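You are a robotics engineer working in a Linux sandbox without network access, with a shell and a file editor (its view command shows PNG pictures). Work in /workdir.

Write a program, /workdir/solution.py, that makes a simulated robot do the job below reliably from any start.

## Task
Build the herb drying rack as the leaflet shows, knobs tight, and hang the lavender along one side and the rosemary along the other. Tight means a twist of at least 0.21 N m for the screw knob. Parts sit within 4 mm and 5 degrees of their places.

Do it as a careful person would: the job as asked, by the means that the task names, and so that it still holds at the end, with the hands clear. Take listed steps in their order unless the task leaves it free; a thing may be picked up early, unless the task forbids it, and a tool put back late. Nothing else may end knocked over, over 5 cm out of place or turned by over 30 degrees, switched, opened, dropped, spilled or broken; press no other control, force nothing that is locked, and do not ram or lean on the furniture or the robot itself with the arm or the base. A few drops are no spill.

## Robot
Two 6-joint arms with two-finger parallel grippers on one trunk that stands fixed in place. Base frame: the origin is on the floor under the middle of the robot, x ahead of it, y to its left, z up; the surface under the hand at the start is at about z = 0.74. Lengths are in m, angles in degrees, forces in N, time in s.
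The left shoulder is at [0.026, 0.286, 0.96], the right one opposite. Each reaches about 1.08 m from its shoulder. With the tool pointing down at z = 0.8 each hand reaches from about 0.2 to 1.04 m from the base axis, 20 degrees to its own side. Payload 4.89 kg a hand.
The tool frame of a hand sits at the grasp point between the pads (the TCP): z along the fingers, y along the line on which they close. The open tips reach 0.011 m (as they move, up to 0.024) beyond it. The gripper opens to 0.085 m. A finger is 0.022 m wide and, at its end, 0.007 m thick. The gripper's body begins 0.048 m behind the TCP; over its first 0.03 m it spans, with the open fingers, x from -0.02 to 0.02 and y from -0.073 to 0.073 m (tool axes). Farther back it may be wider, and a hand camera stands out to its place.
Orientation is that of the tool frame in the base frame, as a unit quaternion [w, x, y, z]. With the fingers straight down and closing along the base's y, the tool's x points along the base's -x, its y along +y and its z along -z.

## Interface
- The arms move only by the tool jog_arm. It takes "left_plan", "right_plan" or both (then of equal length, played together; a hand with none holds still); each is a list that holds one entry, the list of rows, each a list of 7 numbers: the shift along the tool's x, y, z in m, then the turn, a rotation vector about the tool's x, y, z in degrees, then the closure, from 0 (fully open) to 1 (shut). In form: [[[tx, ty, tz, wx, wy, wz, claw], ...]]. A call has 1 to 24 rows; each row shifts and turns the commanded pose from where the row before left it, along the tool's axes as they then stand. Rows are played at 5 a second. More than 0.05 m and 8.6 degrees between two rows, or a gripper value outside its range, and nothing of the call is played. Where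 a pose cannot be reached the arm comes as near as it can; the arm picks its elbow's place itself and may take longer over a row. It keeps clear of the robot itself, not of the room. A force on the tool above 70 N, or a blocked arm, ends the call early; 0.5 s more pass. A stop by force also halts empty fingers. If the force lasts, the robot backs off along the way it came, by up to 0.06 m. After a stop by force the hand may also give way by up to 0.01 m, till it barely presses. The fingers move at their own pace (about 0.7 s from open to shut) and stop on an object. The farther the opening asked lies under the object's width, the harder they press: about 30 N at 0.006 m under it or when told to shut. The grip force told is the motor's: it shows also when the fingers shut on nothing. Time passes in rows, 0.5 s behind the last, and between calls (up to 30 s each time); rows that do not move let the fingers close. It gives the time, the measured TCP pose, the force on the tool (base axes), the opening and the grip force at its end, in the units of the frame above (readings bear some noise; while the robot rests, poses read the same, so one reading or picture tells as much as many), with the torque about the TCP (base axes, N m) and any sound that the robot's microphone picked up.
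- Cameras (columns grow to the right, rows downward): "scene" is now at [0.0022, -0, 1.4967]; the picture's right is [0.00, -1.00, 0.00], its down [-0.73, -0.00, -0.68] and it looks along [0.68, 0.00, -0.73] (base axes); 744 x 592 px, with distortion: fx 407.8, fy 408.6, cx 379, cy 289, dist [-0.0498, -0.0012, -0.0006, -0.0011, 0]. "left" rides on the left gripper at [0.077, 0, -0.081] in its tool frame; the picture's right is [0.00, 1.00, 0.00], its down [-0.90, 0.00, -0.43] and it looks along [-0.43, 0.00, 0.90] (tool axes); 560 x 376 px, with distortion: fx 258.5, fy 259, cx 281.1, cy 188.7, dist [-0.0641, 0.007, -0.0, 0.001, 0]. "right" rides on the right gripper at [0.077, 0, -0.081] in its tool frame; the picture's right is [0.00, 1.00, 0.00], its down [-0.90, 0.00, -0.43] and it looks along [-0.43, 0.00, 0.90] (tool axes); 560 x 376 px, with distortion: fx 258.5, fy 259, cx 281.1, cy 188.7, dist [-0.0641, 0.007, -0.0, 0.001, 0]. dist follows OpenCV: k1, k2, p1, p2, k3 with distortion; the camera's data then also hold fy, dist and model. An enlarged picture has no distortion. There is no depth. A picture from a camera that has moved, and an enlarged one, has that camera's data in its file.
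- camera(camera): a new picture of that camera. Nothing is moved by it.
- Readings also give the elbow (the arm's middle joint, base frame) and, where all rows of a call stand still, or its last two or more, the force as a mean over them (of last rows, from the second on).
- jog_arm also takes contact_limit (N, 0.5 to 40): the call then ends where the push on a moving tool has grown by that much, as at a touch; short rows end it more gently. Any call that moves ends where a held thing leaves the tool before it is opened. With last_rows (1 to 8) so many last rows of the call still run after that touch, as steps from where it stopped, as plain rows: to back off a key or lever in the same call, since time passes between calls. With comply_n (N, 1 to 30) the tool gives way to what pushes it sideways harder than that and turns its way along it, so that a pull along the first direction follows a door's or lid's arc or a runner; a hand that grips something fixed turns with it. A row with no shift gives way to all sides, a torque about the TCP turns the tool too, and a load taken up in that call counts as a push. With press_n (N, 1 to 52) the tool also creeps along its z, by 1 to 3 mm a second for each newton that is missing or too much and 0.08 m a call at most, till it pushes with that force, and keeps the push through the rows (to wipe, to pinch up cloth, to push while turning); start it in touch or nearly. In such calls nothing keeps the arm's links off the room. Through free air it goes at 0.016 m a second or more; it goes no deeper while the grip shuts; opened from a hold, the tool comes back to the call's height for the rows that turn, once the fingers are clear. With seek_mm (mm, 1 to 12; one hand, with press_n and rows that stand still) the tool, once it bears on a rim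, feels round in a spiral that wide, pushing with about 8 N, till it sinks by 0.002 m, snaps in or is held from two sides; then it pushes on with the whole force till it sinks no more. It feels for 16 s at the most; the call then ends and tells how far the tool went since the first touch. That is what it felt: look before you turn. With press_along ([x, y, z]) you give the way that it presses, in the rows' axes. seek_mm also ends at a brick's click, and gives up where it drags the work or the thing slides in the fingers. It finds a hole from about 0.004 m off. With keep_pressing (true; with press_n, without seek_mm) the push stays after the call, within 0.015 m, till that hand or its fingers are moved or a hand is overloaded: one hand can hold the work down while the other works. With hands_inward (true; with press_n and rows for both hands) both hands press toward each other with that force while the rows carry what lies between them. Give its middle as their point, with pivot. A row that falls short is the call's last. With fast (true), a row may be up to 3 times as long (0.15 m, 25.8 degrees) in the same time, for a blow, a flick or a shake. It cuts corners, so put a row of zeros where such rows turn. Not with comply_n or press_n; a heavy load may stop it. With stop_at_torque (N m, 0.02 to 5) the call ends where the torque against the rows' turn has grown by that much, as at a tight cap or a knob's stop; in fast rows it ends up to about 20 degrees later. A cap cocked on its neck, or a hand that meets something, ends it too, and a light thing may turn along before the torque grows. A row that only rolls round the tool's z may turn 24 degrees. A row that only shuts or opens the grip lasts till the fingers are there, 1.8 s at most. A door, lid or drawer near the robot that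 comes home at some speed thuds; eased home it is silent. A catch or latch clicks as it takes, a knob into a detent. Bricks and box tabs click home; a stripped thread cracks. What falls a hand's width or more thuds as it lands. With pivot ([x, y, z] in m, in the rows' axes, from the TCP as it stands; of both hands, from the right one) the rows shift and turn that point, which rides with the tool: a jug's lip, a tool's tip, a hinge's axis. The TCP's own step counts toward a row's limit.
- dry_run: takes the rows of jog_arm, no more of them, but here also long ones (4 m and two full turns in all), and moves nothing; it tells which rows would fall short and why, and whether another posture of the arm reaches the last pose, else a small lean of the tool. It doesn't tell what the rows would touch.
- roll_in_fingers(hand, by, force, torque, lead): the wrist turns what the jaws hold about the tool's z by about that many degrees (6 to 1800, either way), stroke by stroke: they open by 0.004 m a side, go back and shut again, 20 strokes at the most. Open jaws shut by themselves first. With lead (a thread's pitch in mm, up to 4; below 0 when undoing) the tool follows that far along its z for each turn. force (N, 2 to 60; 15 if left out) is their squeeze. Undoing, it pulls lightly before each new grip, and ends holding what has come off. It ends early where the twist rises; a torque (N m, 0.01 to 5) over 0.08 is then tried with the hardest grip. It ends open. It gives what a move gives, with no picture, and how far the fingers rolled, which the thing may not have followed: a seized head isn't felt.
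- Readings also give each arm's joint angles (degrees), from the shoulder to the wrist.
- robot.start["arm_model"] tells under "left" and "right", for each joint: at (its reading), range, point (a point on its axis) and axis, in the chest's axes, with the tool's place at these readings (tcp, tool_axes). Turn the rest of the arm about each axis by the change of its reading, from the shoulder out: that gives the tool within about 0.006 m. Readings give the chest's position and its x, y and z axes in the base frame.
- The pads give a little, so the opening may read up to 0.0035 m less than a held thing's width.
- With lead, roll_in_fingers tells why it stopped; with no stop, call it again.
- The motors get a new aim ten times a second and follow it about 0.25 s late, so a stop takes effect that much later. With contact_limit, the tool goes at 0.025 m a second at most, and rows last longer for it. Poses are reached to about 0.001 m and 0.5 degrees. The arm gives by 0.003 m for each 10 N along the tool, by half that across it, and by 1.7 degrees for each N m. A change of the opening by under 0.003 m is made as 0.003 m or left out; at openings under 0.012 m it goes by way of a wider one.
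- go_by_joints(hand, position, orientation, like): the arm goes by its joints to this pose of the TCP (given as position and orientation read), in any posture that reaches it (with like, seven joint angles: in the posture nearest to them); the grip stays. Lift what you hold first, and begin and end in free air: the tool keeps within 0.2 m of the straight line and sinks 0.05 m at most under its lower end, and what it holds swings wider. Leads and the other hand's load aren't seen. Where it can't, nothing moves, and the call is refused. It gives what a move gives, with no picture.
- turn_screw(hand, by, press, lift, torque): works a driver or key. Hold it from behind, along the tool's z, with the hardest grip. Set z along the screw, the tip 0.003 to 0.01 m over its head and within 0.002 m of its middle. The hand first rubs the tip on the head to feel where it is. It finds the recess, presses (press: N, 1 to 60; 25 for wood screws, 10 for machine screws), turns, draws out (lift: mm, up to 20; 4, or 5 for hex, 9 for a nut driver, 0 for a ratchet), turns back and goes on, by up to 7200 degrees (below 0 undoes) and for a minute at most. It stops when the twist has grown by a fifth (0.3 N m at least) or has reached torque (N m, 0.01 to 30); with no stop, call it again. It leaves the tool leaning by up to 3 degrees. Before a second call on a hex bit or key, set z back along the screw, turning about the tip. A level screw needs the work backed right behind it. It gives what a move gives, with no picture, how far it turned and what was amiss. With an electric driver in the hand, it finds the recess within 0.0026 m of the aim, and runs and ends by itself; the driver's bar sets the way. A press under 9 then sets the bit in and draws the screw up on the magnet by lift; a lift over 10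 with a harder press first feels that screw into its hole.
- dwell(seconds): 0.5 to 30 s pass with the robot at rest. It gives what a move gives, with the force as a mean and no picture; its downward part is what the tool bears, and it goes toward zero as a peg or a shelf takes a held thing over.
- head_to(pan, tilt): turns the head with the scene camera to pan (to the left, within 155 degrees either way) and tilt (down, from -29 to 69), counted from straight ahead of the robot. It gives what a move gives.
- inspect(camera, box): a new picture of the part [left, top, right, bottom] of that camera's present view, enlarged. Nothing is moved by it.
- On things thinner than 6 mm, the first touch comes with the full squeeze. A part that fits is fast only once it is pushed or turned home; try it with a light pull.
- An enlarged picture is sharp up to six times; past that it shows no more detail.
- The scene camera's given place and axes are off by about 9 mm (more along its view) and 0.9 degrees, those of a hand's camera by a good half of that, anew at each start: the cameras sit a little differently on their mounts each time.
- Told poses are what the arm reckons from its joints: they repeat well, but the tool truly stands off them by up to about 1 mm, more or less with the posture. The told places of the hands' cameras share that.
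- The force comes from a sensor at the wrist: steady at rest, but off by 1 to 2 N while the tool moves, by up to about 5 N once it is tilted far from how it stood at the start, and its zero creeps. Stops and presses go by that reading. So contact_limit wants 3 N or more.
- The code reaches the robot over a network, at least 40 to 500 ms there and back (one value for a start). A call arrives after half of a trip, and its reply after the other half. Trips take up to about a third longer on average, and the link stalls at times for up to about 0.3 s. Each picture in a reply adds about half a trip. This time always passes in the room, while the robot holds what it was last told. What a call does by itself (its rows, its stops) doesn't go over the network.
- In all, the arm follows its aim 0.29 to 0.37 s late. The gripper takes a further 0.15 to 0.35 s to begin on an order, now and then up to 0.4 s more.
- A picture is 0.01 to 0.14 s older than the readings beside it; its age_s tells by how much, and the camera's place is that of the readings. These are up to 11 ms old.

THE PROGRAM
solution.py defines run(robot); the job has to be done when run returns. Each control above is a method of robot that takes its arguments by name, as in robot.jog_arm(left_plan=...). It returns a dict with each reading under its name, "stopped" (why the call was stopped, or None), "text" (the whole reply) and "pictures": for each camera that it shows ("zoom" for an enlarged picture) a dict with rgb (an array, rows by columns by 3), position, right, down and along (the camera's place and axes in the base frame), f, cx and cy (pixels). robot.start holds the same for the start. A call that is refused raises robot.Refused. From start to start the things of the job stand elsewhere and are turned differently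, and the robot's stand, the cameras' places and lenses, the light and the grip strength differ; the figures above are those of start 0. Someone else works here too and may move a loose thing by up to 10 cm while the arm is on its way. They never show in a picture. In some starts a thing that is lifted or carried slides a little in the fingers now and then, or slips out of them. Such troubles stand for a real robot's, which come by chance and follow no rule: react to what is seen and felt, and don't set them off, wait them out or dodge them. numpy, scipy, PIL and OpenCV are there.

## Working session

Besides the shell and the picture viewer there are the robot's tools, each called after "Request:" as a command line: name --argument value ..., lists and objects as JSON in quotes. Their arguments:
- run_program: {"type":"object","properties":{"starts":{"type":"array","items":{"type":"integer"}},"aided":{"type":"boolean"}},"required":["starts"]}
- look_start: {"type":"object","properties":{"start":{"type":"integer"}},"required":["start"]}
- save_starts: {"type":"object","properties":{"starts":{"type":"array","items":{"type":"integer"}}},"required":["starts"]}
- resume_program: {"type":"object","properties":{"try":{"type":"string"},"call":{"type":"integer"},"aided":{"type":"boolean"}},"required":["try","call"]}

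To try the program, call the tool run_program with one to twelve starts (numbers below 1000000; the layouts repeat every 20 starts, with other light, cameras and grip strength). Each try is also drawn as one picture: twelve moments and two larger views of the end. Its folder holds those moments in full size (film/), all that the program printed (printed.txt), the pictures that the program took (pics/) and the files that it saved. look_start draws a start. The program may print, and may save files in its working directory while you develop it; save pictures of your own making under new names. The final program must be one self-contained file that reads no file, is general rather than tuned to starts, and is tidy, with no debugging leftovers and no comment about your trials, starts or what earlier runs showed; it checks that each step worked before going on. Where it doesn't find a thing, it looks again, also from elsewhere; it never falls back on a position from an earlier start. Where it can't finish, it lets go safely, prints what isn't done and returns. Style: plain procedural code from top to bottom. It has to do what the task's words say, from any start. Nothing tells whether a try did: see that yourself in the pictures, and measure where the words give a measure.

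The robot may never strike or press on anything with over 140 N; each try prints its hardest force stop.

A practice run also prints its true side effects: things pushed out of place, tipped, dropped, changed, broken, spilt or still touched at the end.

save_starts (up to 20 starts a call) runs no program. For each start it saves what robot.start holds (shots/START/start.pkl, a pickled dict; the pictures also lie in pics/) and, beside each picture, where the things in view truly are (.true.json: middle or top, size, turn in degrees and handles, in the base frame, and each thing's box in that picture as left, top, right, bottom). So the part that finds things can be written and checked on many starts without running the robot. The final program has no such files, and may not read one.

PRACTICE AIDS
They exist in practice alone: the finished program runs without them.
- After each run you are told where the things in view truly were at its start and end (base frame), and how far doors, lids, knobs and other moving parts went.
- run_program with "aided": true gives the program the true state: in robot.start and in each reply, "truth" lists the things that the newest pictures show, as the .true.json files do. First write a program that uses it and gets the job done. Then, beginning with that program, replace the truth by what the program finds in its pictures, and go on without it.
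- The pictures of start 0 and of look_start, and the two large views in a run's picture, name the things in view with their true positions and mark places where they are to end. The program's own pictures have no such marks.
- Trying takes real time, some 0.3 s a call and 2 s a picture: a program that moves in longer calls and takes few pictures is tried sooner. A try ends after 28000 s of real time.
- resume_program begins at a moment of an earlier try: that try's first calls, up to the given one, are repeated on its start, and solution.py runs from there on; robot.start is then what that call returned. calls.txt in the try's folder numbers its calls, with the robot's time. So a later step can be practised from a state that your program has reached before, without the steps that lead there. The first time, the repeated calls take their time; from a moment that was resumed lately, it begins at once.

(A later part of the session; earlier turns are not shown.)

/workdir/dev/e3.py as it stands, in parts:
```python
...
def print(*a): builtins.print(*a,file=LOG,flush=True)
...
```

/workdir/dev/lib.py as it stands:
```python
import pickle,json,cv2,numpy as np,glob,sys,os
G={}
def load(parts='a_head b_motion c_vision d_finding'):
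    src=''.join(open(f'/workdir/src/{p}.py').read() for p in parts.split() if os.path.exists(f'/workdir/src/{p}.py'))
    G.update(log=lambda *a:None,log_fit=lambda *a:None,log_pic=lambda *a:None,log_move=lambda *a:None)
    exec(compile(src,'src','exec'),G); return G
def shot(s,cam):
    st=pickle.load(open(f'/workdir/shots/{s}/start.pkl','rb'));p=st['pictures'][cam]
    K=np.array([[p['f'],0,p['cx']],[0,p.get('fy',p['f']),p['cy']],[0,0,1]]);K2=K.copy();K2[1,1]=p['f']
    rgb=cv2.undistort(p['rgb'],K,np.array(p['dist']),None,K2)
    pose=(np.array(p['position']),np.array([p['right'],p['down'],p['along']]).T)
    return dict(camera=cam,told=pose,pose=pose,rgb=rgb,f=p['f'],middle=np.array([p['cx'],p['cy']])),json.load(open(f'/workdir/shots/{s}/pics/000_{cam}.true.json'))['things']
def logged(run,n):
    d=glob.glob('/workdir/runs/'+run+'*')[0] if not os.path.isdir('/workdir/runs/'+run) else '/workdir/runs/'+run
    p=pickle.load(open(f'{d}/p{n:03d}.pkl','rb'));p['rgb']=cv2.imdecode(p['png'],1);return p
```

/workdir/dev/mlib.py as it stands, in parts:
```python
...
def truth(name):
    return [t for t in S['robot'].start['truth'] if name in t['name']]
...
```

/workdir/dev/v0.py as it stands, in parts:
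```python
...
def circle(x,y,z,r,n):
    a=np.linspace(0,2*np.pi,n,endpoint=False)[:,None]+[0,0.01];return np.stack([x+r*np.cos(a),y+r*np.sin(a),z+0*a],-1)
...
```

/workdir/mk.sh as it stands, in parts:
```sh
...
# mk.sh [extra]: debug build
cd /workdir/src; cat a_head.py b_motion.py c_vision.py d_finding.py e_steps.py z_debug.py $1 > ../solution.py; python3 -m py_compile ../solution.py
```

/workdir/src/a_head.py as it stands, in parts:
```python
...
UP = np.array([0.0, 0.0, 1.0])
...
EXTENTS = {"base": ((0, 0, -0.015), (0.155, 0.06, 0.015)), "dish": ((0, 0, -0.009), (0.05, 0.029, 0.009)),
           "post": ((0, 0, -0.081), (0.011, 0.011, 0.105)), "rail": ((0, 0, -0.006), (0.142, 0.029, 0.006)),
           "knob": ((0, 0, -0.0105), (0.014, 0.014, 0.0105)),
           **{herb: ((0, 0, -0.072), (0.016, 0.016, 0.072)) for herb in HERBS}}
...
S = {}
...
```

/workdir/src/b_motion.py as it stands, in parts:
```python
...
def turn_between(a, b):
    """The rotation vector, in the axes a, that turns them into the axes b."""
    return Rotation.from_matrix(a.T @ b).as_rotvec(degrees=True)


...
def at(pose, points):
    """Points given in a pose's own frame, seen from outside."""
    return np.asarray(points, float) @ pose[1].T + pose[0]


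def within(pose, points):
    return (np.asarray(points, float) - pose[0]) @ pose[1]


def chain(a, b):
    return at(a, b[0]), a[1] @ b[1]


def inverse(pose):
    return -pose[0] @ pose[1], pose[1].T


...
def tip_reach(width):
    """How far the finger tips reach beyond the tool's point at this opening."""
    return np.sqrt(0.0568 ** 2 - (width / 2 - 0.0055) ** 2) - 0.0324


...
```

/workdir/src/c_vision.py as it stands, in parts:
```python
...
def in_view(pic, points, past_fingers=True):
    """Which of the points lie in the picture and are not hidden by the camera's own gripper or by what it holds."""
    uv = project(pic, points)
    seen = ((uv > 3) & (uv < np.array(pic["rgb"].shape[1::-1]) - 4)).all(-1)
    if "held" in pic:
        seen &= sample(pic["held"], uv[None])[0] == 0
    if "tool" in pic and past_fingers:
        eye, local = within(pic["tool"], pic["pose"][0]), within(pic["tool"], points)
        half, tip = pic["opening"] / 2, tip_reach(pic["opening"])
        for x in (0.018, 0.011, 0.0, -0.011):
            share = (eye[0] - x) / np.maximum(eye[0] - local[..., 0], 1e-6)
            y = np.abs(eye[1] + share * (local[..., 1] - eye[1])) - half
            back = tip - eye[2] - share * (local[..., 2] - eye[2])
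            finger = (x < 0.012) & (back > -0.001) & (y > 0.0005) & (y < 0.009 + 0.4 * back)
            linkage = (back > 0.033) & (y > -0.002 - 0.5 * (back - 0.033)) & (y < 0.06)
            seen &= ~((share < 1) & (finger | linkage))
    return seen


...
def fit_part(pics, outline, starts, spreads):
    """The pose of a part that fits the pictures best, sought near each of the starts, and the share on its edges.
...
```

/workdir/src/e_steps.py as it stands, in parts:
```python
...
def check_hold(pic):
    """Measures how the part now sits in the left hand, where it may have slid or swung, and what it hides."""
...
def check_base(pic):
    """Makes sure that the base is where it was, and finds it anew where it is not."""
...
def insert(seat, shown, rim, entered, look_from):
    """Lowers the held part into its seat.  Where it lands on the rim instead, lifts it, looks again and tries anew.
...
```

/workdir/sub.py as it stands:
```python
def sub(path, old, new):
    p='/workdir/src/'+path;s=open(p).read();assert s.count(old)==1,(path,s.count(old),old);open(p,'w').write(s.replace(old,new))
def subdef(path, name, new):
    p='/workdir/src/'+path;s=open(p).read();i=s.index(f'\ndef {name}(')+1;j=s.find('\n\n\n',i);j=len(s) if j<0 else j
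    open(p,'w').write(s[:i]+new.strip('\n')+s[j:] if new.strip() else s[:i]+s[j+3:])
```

View /tmp/b.png

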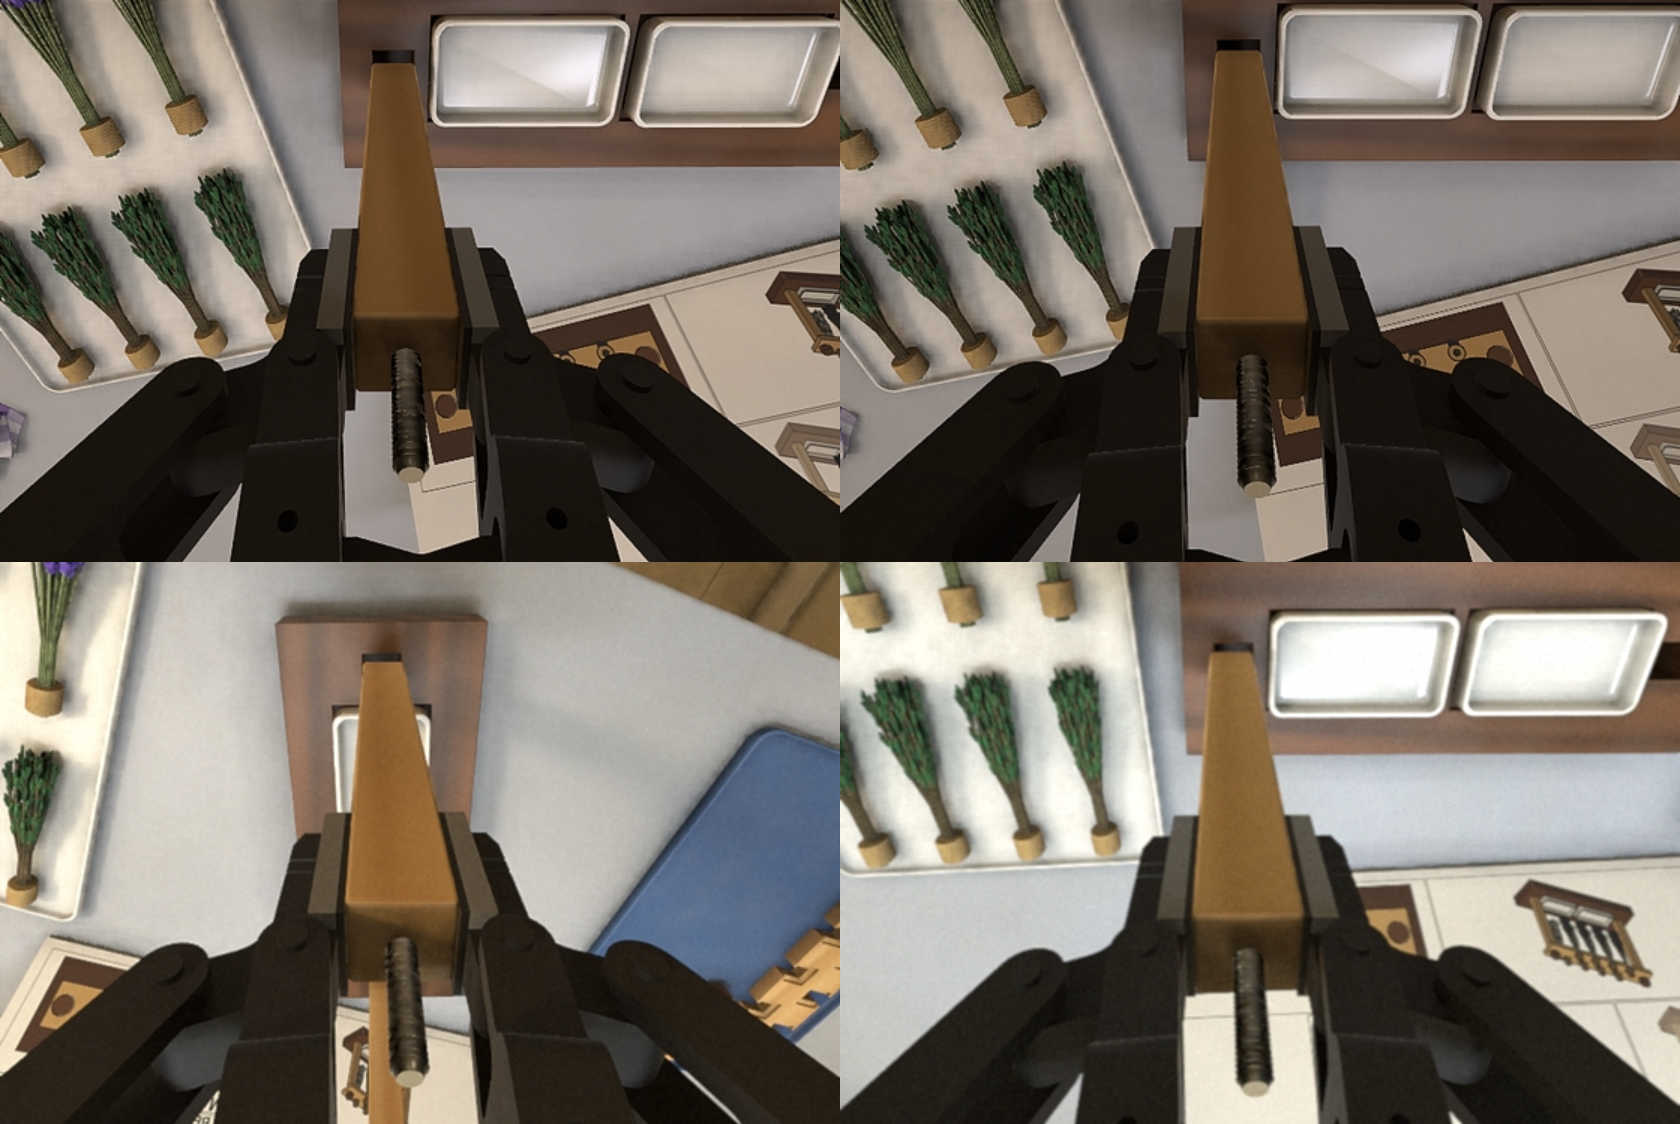

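```bash
cd /workdir; cat > dev/bench.py <<'E'
"""Offline replay of logged fits."""
import pickle,cv2,numpy as np,sys,glob,os
sys.path.insert(0,'/workdir/dev')
from lib import *
def stream(f):
    out=[]
    if not os.path.exists(f): return out
    with open(f,'rb') as h:
        while True:
            try: out.append(pickle.load(h))
            except EOFError: return out
def jobs(run): return stream(f'/workdir/runs/{run}/jobs.pkl')
def truths(run): return {n:t for n,_,t in stream(f'/workdir/runs/{run}/truth.pkl')}
def runs(prefix): return sorted(os.path.basename(d) for d in glob.glob(f'/workdir/runs/{prefix}*'))
FITS=[]
def setup():
    G=load('a_head b_motion c_vision d_finding e_steps')
    G['log_job']=lambda *a:None
    G['log_fit']=lambda pics,uvs,good,seen:FITS.append((pics,uvs,good,seen))
    G['S'].update(placed={})
    return G
def draw(pic,fit=None,k=0,scale=1.5):
    im=cv2.resize(pic['rgb'][...,::-1],None,fx=scale,fy=scale)
    if fit:
        pics,uvs,good,seen=fit; o=sum(len(u) for u in uvs[:k])
        for q,a,b in zip(uvs[k][:,0],good[o:],seen[o:]):
            q=(q+.5)*scale-.5
            if np.abs(q).max()<3000: cv2.circle(im,(int(q[0]*16),int(q[1]*16)),26,(0,255,0) if a else (0,0,255) if b else (255,160,0),-1,cv2.LINE_AA,4)
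    return im
def mont(ims,cols,f='/tmp/a.png'):
    ims=list(ims)
    while len(ims)%cols: ims.append(0*ims[0])
    cv2.imwrite(f,np.vstack([np.hstack(ims[i:i+cols]) for i in range(0,len(ims),cols)]))
E
cat > dev/t10.py <<'E'
from bench import *
G=setup(); globals().update({k:v for k,v in G.items() if not k.startswith('__')})
ims=[]
for r in ('014_start42','014_start52'):
    j=[j for j in jobs(r) if j['name']=='held_post_outline'][0]
    pic=logged(r,j['pics'][0])
    for st in (j['starts'][0],j['part']):
        part,sup=fit_part([pic],held_post_outline,[st],j['spreads']); ims.append(draw(pic,FITS[-1])); print(sup,FITS[-1][3].sum(),len(FITS[-1][3]))
mont(ims,2)
E
cd dev; python3 t10.py
```

```text
0.8918918918918919 37 82
0.7377049180327869 61 82
0.9459459459459459 37 82
0.8604651162790697 43 82
```

View /tmp/a.png

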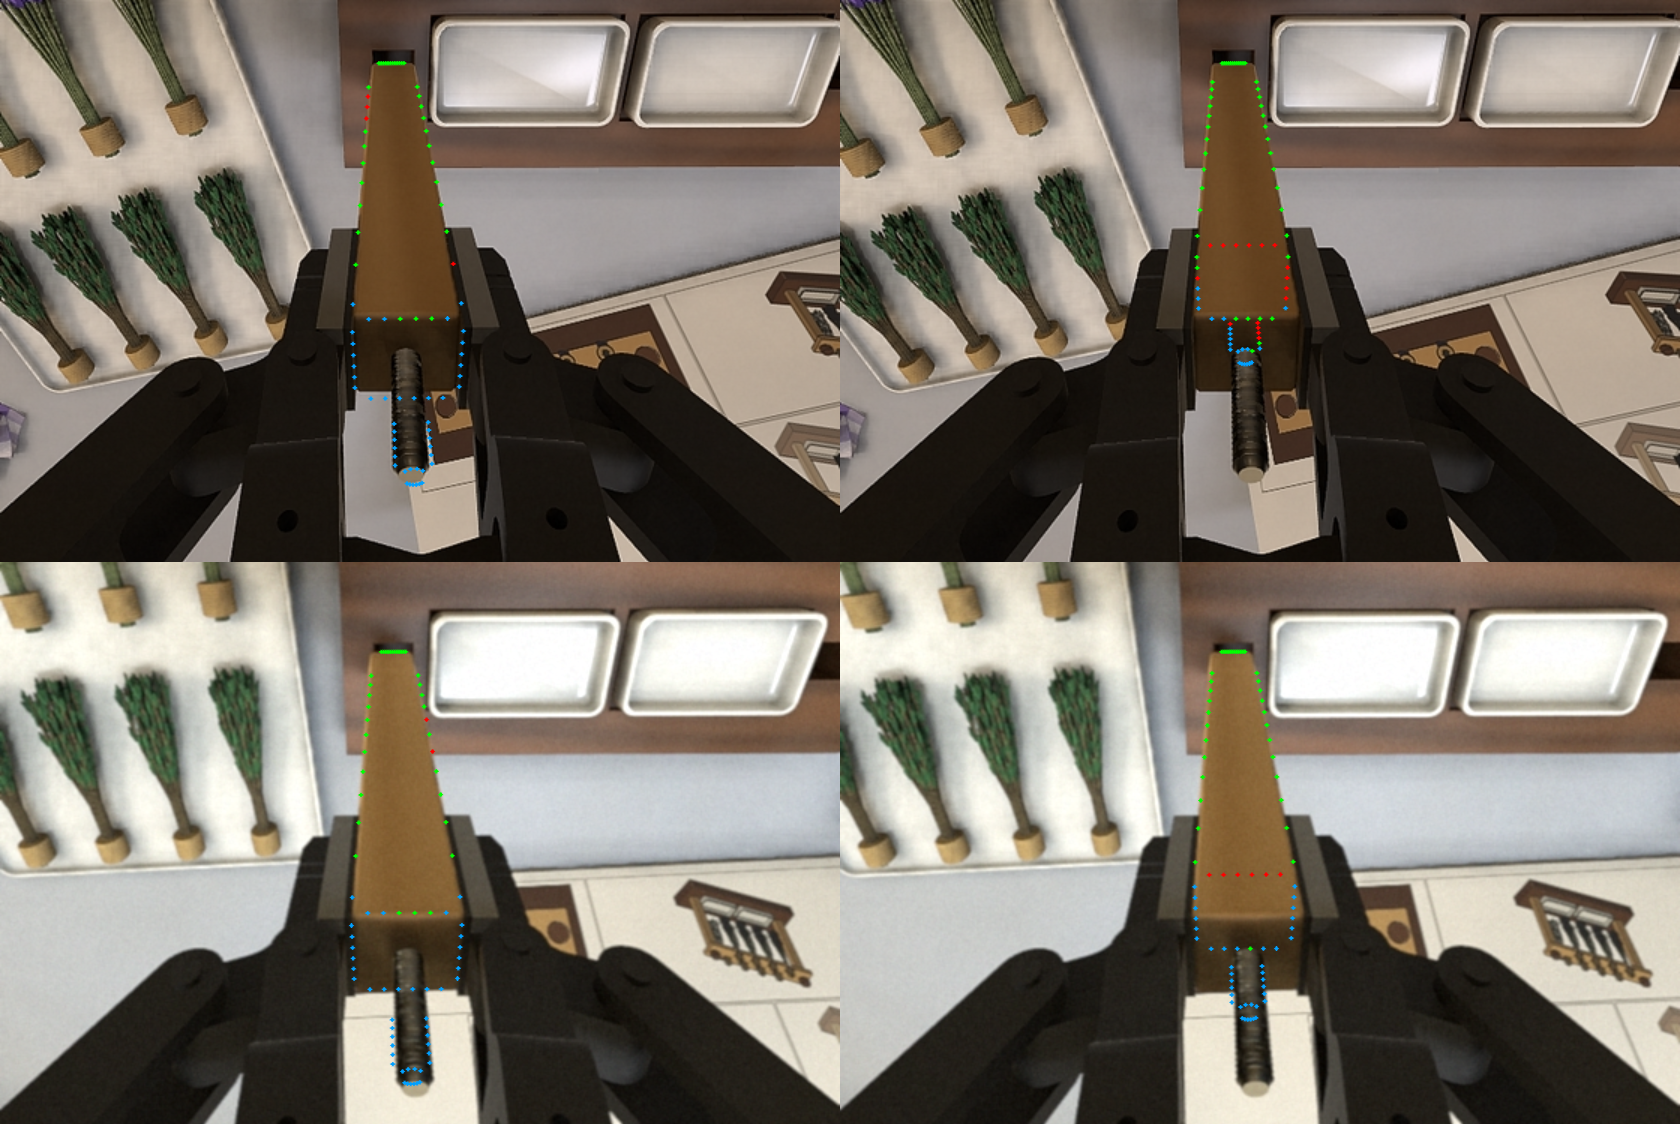

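```bash
cd /workdir; python3 - <<'E'
from sub import *
sub('c_vision.py','''        half, tip = pic["opening"] / 2, tip_reach(pic["opening"])
        for x''','''        half, tip = pic["opening"] / 2, tip_reach(pic["opening"])
        slant = (half - 0.0055) / (tip + 0.0324)
        for x''')
sub('c_vision.py','(y > -0.002 - 0.5 * (back - 0.033))','(y > -0.0005 - slant * (back - 0.036))')
E
cat > dev/t11.py <<'E'
from bench import *
G=setup(); globals().update({k:v for k,v in G.items() if not k.startswith('__')})
ims=[];done=[]
r='014_start41'
for n in range(3,150):
    try: pic=logged(r,n)
    except Exception: break
    if pic['camera']!='left' or any(abs(pic['opening']-o)<0.004 for o in done): continue
    done.append(pic['opening'])
    h,w=pic['rgb'].shape[:2]
    u,v=np.meshgrid(np.arange(w),np.arange(h))
    d=np.dstack([(u-pic['middle'][0])/pic['f'],(v-pic['middle'][1])/pic['f'],np.ones_like(u)])
    m=in_view(pic,at(pic['pose'],d.reshape(-1,3)*0.3)).reshape(h,w)
    im=(np.sqrt(pic['rgb'][...,::-1]/255.)*255).astype(np.uint8)
    e=cv2.morphologyEx(m.astype(np.uint8),cv2.MORPH_GRADIENT,np.ones((2,2)))>0
    im[e]=(0,0,255); cv2.putText(im,f"{n} {pic['opening']*1e3:.0f}",(8,24),0,.6,(0,255,255),2); ims.append(im)
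mont(ims,3)
E
cd dev; python3 t11.py
```

```text
(no output)
```

View /tmp/a.png

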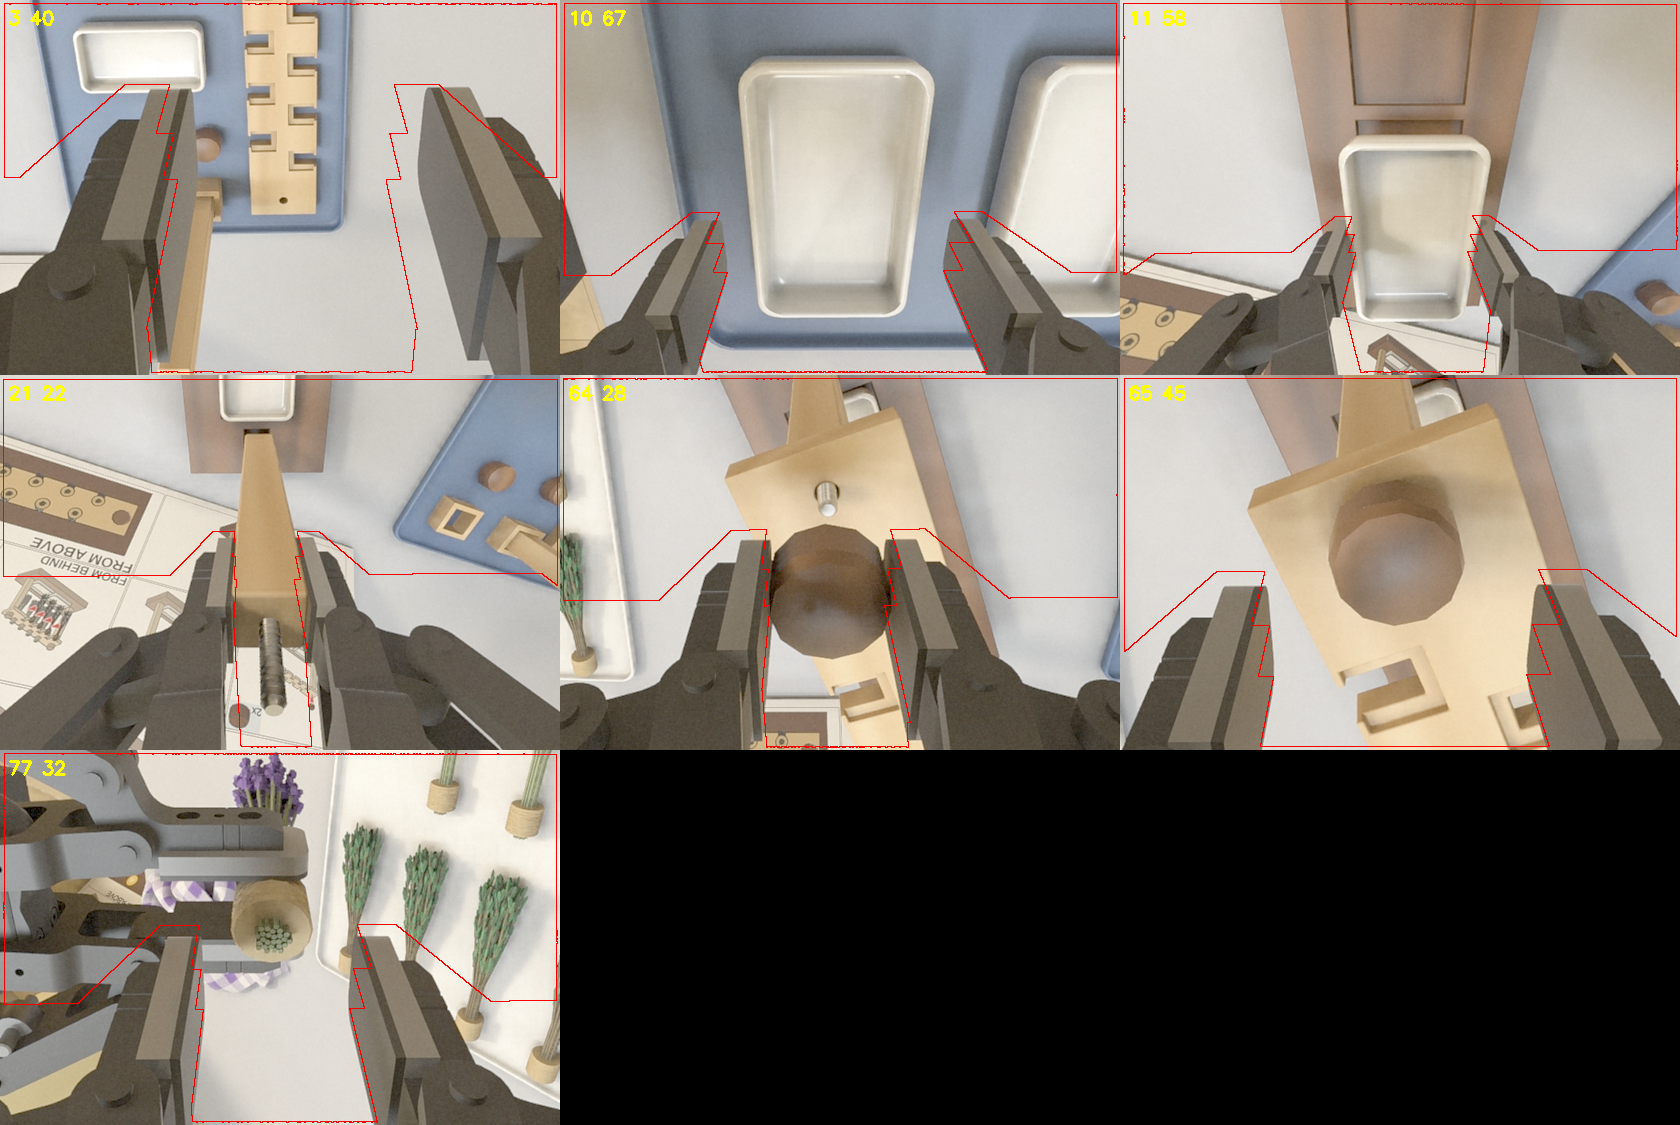

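```bash
cd /workdir/dev; cat > t12.py <<'E'
from bench import *
import collections
G=setup(); globals().update({k:v for k,v in G.items() if not k.startswith('__')})
np.set_printoptions(suppress=True,linewidth=200)
T=collections.defaultdict(list)
for r in runs(sys.argv[1]):
    for j in jobs(r):
        if j['true'] is None: continue
        e=1e3*(at(j['part'],EXTENTS[j['kind']][0])-j['true']['centre'])
        key=(j['name'],len(j['pics']),len(j['starts']),tuple(np.round(np.array(j['spreads'][:3])*1e3,1)))
        T[key].append((r,j['pics'],j['support'],e))
for k in sorted(T):
    v=T[k]; e=np.array([x[3] for x in v]); s=np.array([x[2] for x in v]); m=np.median(e,0)
    print(k[0],k[1],k[2],[float(x) for x in k[3]],'n',len(v),'med',m.round(1),'mad',(1.48*np.median(np.abs(e-m),0)).round(1),'sup',np.percentile(s,[0,10,50]).round(2))
    bad=[(x[0][-2:],x[1],round(float(x[2]),2),x[3].round(0).tolist()) for x in v if np.abs(x[3]-m).max()>3.5]
    if bad: print('     bad',len(bad),bad[:5])
E
python3 t12.py 014
```

```text
base_outline 1 1 [3.0, 3.0, 0.3] n 256 med [-0.1  0.1 -0.8] mad [0.3 1.1 0.6] sup [0.68 0.86 0.97]
     bad 37 [('41', [26], 1.0, [6.0, 3.0, -1.0]), ('41', [27], 0.93, [6.0, 2.0, -1.0]), ('41', [28], 0.95, [6.0, 3.0, -1.0]), ('41', [29], 0.93, [6.0, 3.0, -1.0]), ('41', [30], 0.88, [6.0, 2.0, -1.0])]
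base_outline 1 3 [3.0, 3.0, 2.0] n 24 med [-0.4 -0.4 -1.1] mad [0.7 2.2 0.5] sup [0.87 0.93 0.97]
     bad 2 [('43', [6], 0.87, [0.0, 5.0, 1.0]), ('47', [7], 1.0, [-0.0, 3.0, -2.0])]
base_outline 1 3 [5.0, 5.0, 2.0] n 21 med [-0.6  0.2 -0.9] mad [0.4 1.3 0.6] sup [0.84 0.92 0.98]
     bad 1 [('43', [4], 0.84, [-0.0, 5.0, 1.0])]
bunch_outline 1 3 [1.0, 0.4, 1.5] n 62 med [ 0.4 -0.2 -5.4] mad [1.5 1.  1.2] sup [0.56 0.74 0.86]
     bad 13 [('41', [87], 0.87, [4.0, -4.0, -7.0]), ('41', [88], 0.8, [4.0, -5.0, -7.0]), ('47', [62], 0.88, [1.0, -1.0, -9.0]), ('47', [111], 0.77, [-1.0, -0.0, -14.0]), ('49', [50], 0.89, [-0.0, -1.0, -1.0])]
bunch_outline 1 3 [2.0, 3.0, 4.0] n 38 med [-3.6 -0.  -3. ] mad [0.6 0.3 1. ] sup [0.76 0.79 0.84]
bunch_outline 2 1 [3.0, 3.0, 3.0] n 32 med [-2.8  0.1 -2.4] mad [0.4 0.2 1. ] sup [0.72 0.74 0.76]
collar_outline 1 6 [2.0, 3.0, 1.5] n 32 med [ 0.1 -5.1 -5. ] mad [1.  1.1 2.1] sup [0.82 0.86 0.93]
     bad 2 [('46', [87], 0.96, [1.0, -6.0, -9.0]), ('47', [88], 0.93, [-2.0, -5.0, -9.0])]
collar_outline 2 1 [3.0, 2.0, 2.0] n 26 med [ 0.1 -0.5 -4.8] mad [1.5 0.7 0.6] sup [0.76 0.82 0.95]
collar_outline 2 1 [3.0, 3.0, 3.0] n 32 med [ 0.2 -4.2 -4. ] mad [1.1 0.8 1.2] sup [0.72 0.78 0.85]
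     bad 6 [('41', [112, 113], 0.78, [0.0, -8.0, -10.0]), ('46', [75, 76], 0.88, [1.0, -7.0, -7.0]), ('46', [79, 80], 0.84, [1.0, -7.0, -9.0]), ('47', [68, 69], 0.81, [-1.0, -8.0, -10.0]), ('47', [88, 89], 0.78, [-2.0, -9.0, -11.0])]
dish_outline 1 1 [2.0, 2.0, 2.0] n 22 med [-0.1 -0.3 -0.2] mad [0.7 1.  1.2] sup [1. 1. 1.]
dish_outline 1 3 [5.0, 5.0, 2.0] n 36 med [ 0.2 -0.2 -0.5] mad [0.6 0.5 0.4] sup [1. 1. 1.]
dish_outline 1 9 [1.0, 0.4, 1.5] n 22 med [ 0.  -0.1 -1.1] mad [0.5 1.2 0.7] sup [0.8  0.88 0.92]
dish_outline 2 1 [3.0, 3.0, 3.0] n 32 med [ 0.3 -0.1 -0.5] mad [0.8 0.4 0.3] sup [0.56 1.   1.  ]
     bad 1 [('43', [7, 8], 0.56, [-20.0, 23.0, -1.0])]
held_post_outline 1 27 [1.0, 0.4, 1.5] n 234 med [  0.5   0.6 -18.7] mad [ 1.5  0.8 19.4] sup [0.47 0.6  0.79]
     bad 196 [('41', [21], 0.92, [2.0, 1.0, -0.0]), ('41', [26], 0.95, [2.0, 1.0, -2.0]), ('41', [27], 1.0, [2.0, 1.0, -2.0]), ('41', [28], 0.95, [2.0, 1.0, -1.0]), ('41', [29], 0.97, [2.0, 1.0, -1.0])]
knob_outline 1 3 [5.0, 5.0, 2.0] n 10 med [ 0.5 -0.5 -1.2] mad [0.6 1.4 0.5] sup [0.84 0.88 0.9 ]
knob_outline 1 5 [1.0, 0.4, 1.5] n 9 med [ 0.9 -0.5 -2.3] mad [1.2 0.6 0.6] sup [0.83 0.83 0.88]
knob_outline 2 1 [2.0, 2.0, 3.0] n 8 med [ 0.3 -0.3 -1.6] mad [1.4 0.9 0.9] sup [0.74 0.74 0.88]
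knob_outline 2 1 [3.0, 3.0, 3.0] n 8 med [ 0.3 -0.4 -0.7] mad [0.8 1.2 0.3] sup [0.69 0.78 0.9 ]
outline 1 1 [3.0, 3.0, 0.3] n 9 med [ 0.4 -0.  -1.1] mad [1.5 0.2 0.7] sup [0.9  0.9  0.92]
post_outline 1 1 [3.0, 3.0, 1.0] n 20 med [-0.9  0.8  0.2] mad [4.  2.4 2.8] sup [0.26 0.27 0.68]
     bad 10 [('42', [18], 0.4, [-95.0, 29.0, 79.0]), ('44', [23], 0.39, [-90.0, 1.0, 56.0]), ('48', [19], 0.26, [-72.0, 12.0, 19.0]), ('48', [55], 0.26, [-58.0, 11.0, 1.0]), ('50', [21], 0.27, [-98.0, 9.0, 79.0])]
post_outline 1 6 [5.0, 5.0, 2.0] n 91 med [-0.6  0.3  0.5] mad [33.9  9.6  3.6] sup [0.26 0.43 0.59]
     bad 66 [('42', [19], 0.56, [-81.0, 24.0, 77.0]), ('42', [30], 0.35, [49.0, 495.0, -3.0]), ('42', [31], 0.56, [58.0, 492.0, -4.0]), ('42', [31], 0.41, [-0.0, 496.0, -2.0]), ('42', [32], 0.6, [-40.0, 494.0, -4.0])]
post_outline 2 1 [3.0, 3.0, 3.0] n 25 med [ 0.4  0.1 -0.4] mad [1.  0.7 1. ] sup [0.34 0.8  0.85]
     bad 2 [('48', [69, 70], 0.38, [-137.0, 364.0, -1.0]), ('48', [79, 80], 0.34, [-138.0, 360.0, 1.0])]
rail_outline 1 1 [1.5, 1.5, 0.3] n 62 med [-0.2 -0.5 -0.9] mad [1.2 0.2 0.5] sup [0.   0.   0.78]
rail_outline 1 3 [3.0, 3.0, 2.0] n 12 med [ 0.2 -0.3 -0.9] mad [0.8 0.4 0.5] sup [0.82 0.83 0.9 ]
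rail_outline 1 3 [5.0, 5.0, 2.0] n 5 med [ 0.9 -0.4 -0.9] mad [0.6 1.1 0.8] sup [0.94 0.95 0.98]
rail_outline 1 9 [1.0, 0.4, 1.5] n 8 med [-0.2  1.  -1.5] mad [0.3 1.  0.7] sup [0.88 0.88 0.91]
rail_outline 2 1 [3.0, 3.0, 3.0] n 4 med [ 0.3 -0.6 -1.2] mad [1.2 0.6 0.9] sup [0.93 0.93 0.95]
stud_outline 1 1 [0.7, 0.7, 0.1] n 9 med [ 0.9 -0.3 -1. ] mad [1.3 0.6 0.5] sup [0.86 0.9  1.  ]
```

```bash
cd /workdir/dev; cat > t13.py <<'E'
"""replay of check_hold and of the seat fit after it"""
from bench import *
import collections,time
G=setup(); globals().update({k:v for k,v in G.items() if not k.startswith('__')})
np.set_printoptions(suppress=True,linewidth=200)
kinds=sys.argv[2].split(',')
ims=[]
for r in runs(sys.argv[1]):
    J=jobs(r);cnt=collections.Counter()
    for i,j in enumerate(J):
        if list(j['spreads'][:3])!=[0.001,0.0004,0.0015] or j['kind'] not in kinds: continue
        key=(j['kind'],len(j['placed'])); cnt[key]+=1
        if cnt[key]>3: continue
        pic=logged(r,j['pics'][0]); taken=chain(inverse(pic['tool']),j['starts'][0])
        S['held']={'left':dict(kind=j['kind'],taken=taken,pose=taken)}; S['placed']=j['placed']
        FITS.clear();t=time.time();check_hold(pic);t=time.time()-t
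        part=chain(pic['tool'],S['held']['left']['pose'])
        e=1e3*(at(part,EXTENTS[j['kind']][0])-j['true']['centre'])
        s=f"{r[-2:]} {j['pics'][0]:3d} {j['kind']} d={(1e3*within(j['starts'][0],part[0])).round(1)} {turn_between(j['starts'][0][1],part[1]).round(1)} err={e.round(1)} {t:.1f}s"
        k=J[i+1] if i+1<len(J) else None
        if k and k['pics']==j['pics'] and k['name']=='base_outline':
            S['base']=k['starts'][0]; G['find_base']=lambda:None; S['seen']={}
            try:
                b=check_base(pic); s+=f" | base d={(1e3*within(S['base'],b[0])).round(1)} err={(1e3*(b[0]-k['true']['centre']-0.015*UP)).round(1)}"
            except Trouble as why: s+=' | '+str(why)
        print(s)
E
python3 t13.py 014 post
```

```text
41  21 post d=[ 1.7 -0.1 -1.1] [ 0.1  0.3 -0. ] err=[ 2.3  0.8 -0.7] 0.7s | base d=[0.3 0.4 0.1] err=[ 1.2  1.4 -1. ]
41  26 post d=[ 1.   0.1 -0.1] [0.1 0.1 0. ] err=[ 1.5  1.2 -1.5] 0.7s | base d=[ 5.4 -0.1  0.2] err=[ 6.1  2.7 -0.8]
41  27 post d=[ 1.3  0.  -0.3] [ 0.1  0.3 -0. ] err=[ 1.8  0.7 -1.5] 0.7s | base d=[ 5.  -0.3  0.2] err=[ 5.8  2.5 -0.8]
41  28 post d=[ 1.2  0.1 -0.3] [ 0.1  0.2 -0. ] err=[ 1.5  0.5 -0.8] 0.7s | base d=[4.8 0.1 0.3] err=[ 5.5  2.7 -0.8]
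42  17 post d=[ 1.3 -0.3 -0.9] [-0.   0.4 -0. ] err=[ 0.8 -1.1 -1.3] 0.7s | base d=[-0.1 -0.8 -0.2] err=[-1.6  0.1 -1.5]
42  22 post d=[ 1.2 -0.1 -0.8] [0.2 0.6 0. ] err=[ 0.9  0.  -0.7] 0.7s | base d=[-0.  -0.7  0. ] err=[-1.5  0.  -1.3]
42  23 post d=[ 0.4 -0.1  0.4] [-0.1  0.5  0. ] err=[ 0.6 -0.3  0.4] 0.7s | base d=[-0.3 -0.5  0.1] err=[-1.2  0.3 -1.2]
44  18 post d=[ 0.9 -0.  -0.1] [-0.1  0.4 -0. ] err=[ 1.7 -0.1 -1.1] 0.7s | base d=[0.4 0.1 0.1] err=[ 0.6  0.3 -1.1]
44  22 post d=[ 1.4 -0.1 -1.2] [-0.1  0.6  0. ] err=[ 2.  -0.1 -1.1] 0.7s | base d=[0.4 0.3 0.2] err=[ 0.6  0.4 -1. ]
46  18 post d=[ 1.5 -0.2 -0.7] [-0.2  0.5  0. ] err=[ 1.6 -0.3 -2.3] 0.7s | base d=[-0.2  0.7 -0. ] err=[-0.3 -0.4 -1.8]
46  24 post d=[ 1.4 -0.  -0.2] [ 0.   0.5 -0. ] err=[ 1.3 -0.5 -1.4] 0.7s | base d=[-0.2  0.3  0.1] err=[-0.7 -0.4 -1.7]
47  18 post d=[ 0.8 -0.3 -0.7] [ 0. -0. -0.] err=[-0.  -0.6 -2.3] 0.7s | base d=[0.1 0.  0.1] err=[-0.2 -0.4 -2. ]
47  22 post d=[ 1.  -0.1 -0.4] [-0.2 -0.1 -0. ] err=[-0.7 -0.5 -2.3] 0.7s | base d=[ 0.1 -0.   0.1] err=[-0.2 -0.3 -2. ]
48  18 post d=[ 1.7 -0.   0.8] [-0.1  0.3 -0. ] err=[ 1.3 -1.  -0.2] 0.8s | base d=[ 0.3 -0.2  0. ] err=[ 0.2 -0.9 -0.1]
48  25 post d=[ 2.3 -0.1  0.1] [-0.2  2.4  0. ] err=[ 0.2 -0.9  0.1] 0.8s | base d=[0.3 0.1 0.1] err=[ 0.2 -0.6 -0. ]
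48  26 post d=[ 0.6  0.  -7.9] [ 0.2  5.7 -0.1] err=[-4.9  0.8 -7.6] 0.8s | base d=[ 0.1 -0.1  0.1] err=[ 0.  -0.7 -0.1]
49  18 post d=[ 1.4 -0.1  0.6] [ 0.1  0.5 -0.1] err=[ 0.6 -1.  -1.1] 0.8s | base d=[ 0.4  0.  -0. ] err=[ 0.7 -0.8 -1.1]
49  22 post d=[ 0.5 -0.  -0. ] [0.  0.3 0. ] err=[ 1.1 -1.  -1. ] 0.8s | base d=[0.2 0.7 0.1] err=[ 0.6 -0.  -1. ]
49  23 post d=[ 0.8 -0.1 -0.1] [ 0.1  0.4 -0. ] err=[ 1.4 -0.4 -0.4] 0.8s | base d=[5.3 0.9 0.2] err=[ 5.6 -0.6 -0.9]
49  24 post d=[ 0.6 -0.1  0. ] [0.  0.5 0. ] err=[ 0.3 -0.6 -0.9] 0.8s | base d=[5.1 0.4 0.2] err=[ 5.4 -1.  -0.9]
50  20 post d=[0.7 0.1 0.8] [ 0.2  0.1 -0. ] err=[ 0.   0.6 -0.6] 0.8s | base d=[-0.1  0.8 -0.2] err=[ 0.2 -0.1 -1.4]
50  25 post d=[ 1.1 -0.1 -0.6] [-0.1  0.5 -0. ] err=[ 1.1 -0.4 -2.5] 0.7s | base d=[ 0.1  0.9 -0.3] err=[ 0.2 -0.2 -1.5]
50  26 post d=[ 0.8 -0.  -6.9] [-0.2 -0.2 -0. ] err=[ 1.9 -0.4 -8.8] 0.8s | base d=[-0.   0.9  0. ] err=[ 0.3 -0.1 -1.2]
51  17 post d=[ 0.9  0.1 -0.2] [-0.   0.3 -0.1] err=[ 0.6 -0.3  0. ] 0.8s | base d=[-0.3  0.4  0. ] err=[0.1 0.6 0.1]
51  22 post d=[ 1.5 -0.3 -1.1] [-0.2  1.9  0. ] err=[-2.  -0.1  0.3] 0.8s | base d=[ 0.1  0.1 -0.1] err=[-0.3  0.3  0. ]
51  23 post d=[  0.3  -0.  -12. ] [-0.1 -0.9 -0. ] err=[  0.3  -0.6 -11.3] 0.8s | base d=[-0.1  0.3  0.1] err=[-0.   0.4  0.2]
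52  17 post d=[ 1.1  0.1 -0.6] [0.1 0.4 0. ] err=[ 2.2  0.7 -3.6] 0.7s | base d=[ 0.   0.2 -0.2] err=[-0.1 -0.2 -1.5]
52  18 post d=[ 0.9 -0.  -0.5] [0.2 0.3 0. ] err=[ 2.   0.2 -3.4] 0.8s | base d=[-0.1 -0.1 -0. ] err=[-0.4 -0.1 -1.4]
52  23 post d=[ 1.4 -0.2 -2.2] [-0.1  1.6 -0. ] err=[-0.9  0.2 -0.8] 0.8s | base d=[ 0.2 -0.  -0.1] err=[-0.4 -0.4 -1.4]
53  18 post d=[-0.   0.   1.1] [-0.2  0.1  0. ] err=[-0.   0.8  0.7] 0.8s | base d=[-0.1  0.3 -0. ] err=[-0.2  1.2 -0.5]
53  23 post d=[1.4 0.  1.6] [ 0.3  1.4 -0. ] err=[ 0.   0.7 -0.6] 0.8s | base d=[-0.1  0.   0. ] err=[-0.5  1.2 -0.5]
53  24 post d=[ 1.1  0.1 -4. ] [ 0.3  1.9 -0. ] err=[-1.2  1.1 -6.5] 0.8s | base d=[-0.1  0.2 -0.1] err=[-0.3  1.2 -0.6]
```

```bash
cd /workdir/dev; cat > t14.py <<'E'
from bench import *
G=setup(); globals().update({k:v for k,v in G.items() if not k.startswith('__')})
np.set_printoptions(suppress=True,linewidth=200)
ims=[]
for a in sys.argv[1:]:
    s,n=a.split(':');r=f'014_start{s}' if '_' not in s else s;n=int(n)
    j=[j for j in jobs(r) if j['pics']==[n] and list(j['spreads'][:3])==[0.001,0.0004,0.0015]][0]
    pic=logged(r,n); taken=chain(inverse(pic['tool']),j['starts'][0])
    S['held']={'left':dict(kind=j['kind'],taken=taken,pose=taken)}; S['placed']=j['placed']
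    FITS.clear();M=[]
    fe=G['fit_edges']
    def spy(*a,**k):
        o=fe(*a,**k);M.append(o);return o
    G['fit_edges']=spy; check_hold(pic); G['fit_edges']=fe
    m=np.array([x[2] for x in M]);k=m.argmax();print(a,m.round(0),k,[round(float(M[i][1]),2) for i in (0,k)])
    ims+=[draw(pic,FITS[0]),draw(pic,FITS[k])]
mont([i[:,210:630] for i in ims],4)
E
python3 t14.py 48:26 50:26 51:23 53:24
```

```text
48:26 [10.  8. 13.  3.  9.  3. 11. 14.  6. 11. 13.  2. 10. 11.  2. 11. 12.  4.  9.  8.  0.  8.  9. -1.  8.  9. -1.] 7 [0.83, 0.63]
50:26 [14. 16. 10.  4. 11.  7. 16. 10.  6. 13.  8.  5. 14.  7. 10. 13.  4.  7. 12.  2.  8. 10.  4.  8. 11.  3. 10.] 6 [0.83, 0.75]
51:23 [14. 15.  9.  7. 10.  7. 16. 11.  9. 16. 11.  7. 15.  8.  9. 13.  7.  9. 12.  4.  9. 11.  2.  9.  8.  1.  5.] 9 [0.9, 0.72]
53:24 [17. 19. 15.  8. 14.  7. 18. 14.  6. 17. 14.  5. 14. 10.  6. 16. 10.  7. 12.  6.  6. 10.  2.  4.  9.  1.  4.] 1 [0.92, 0.84]
```

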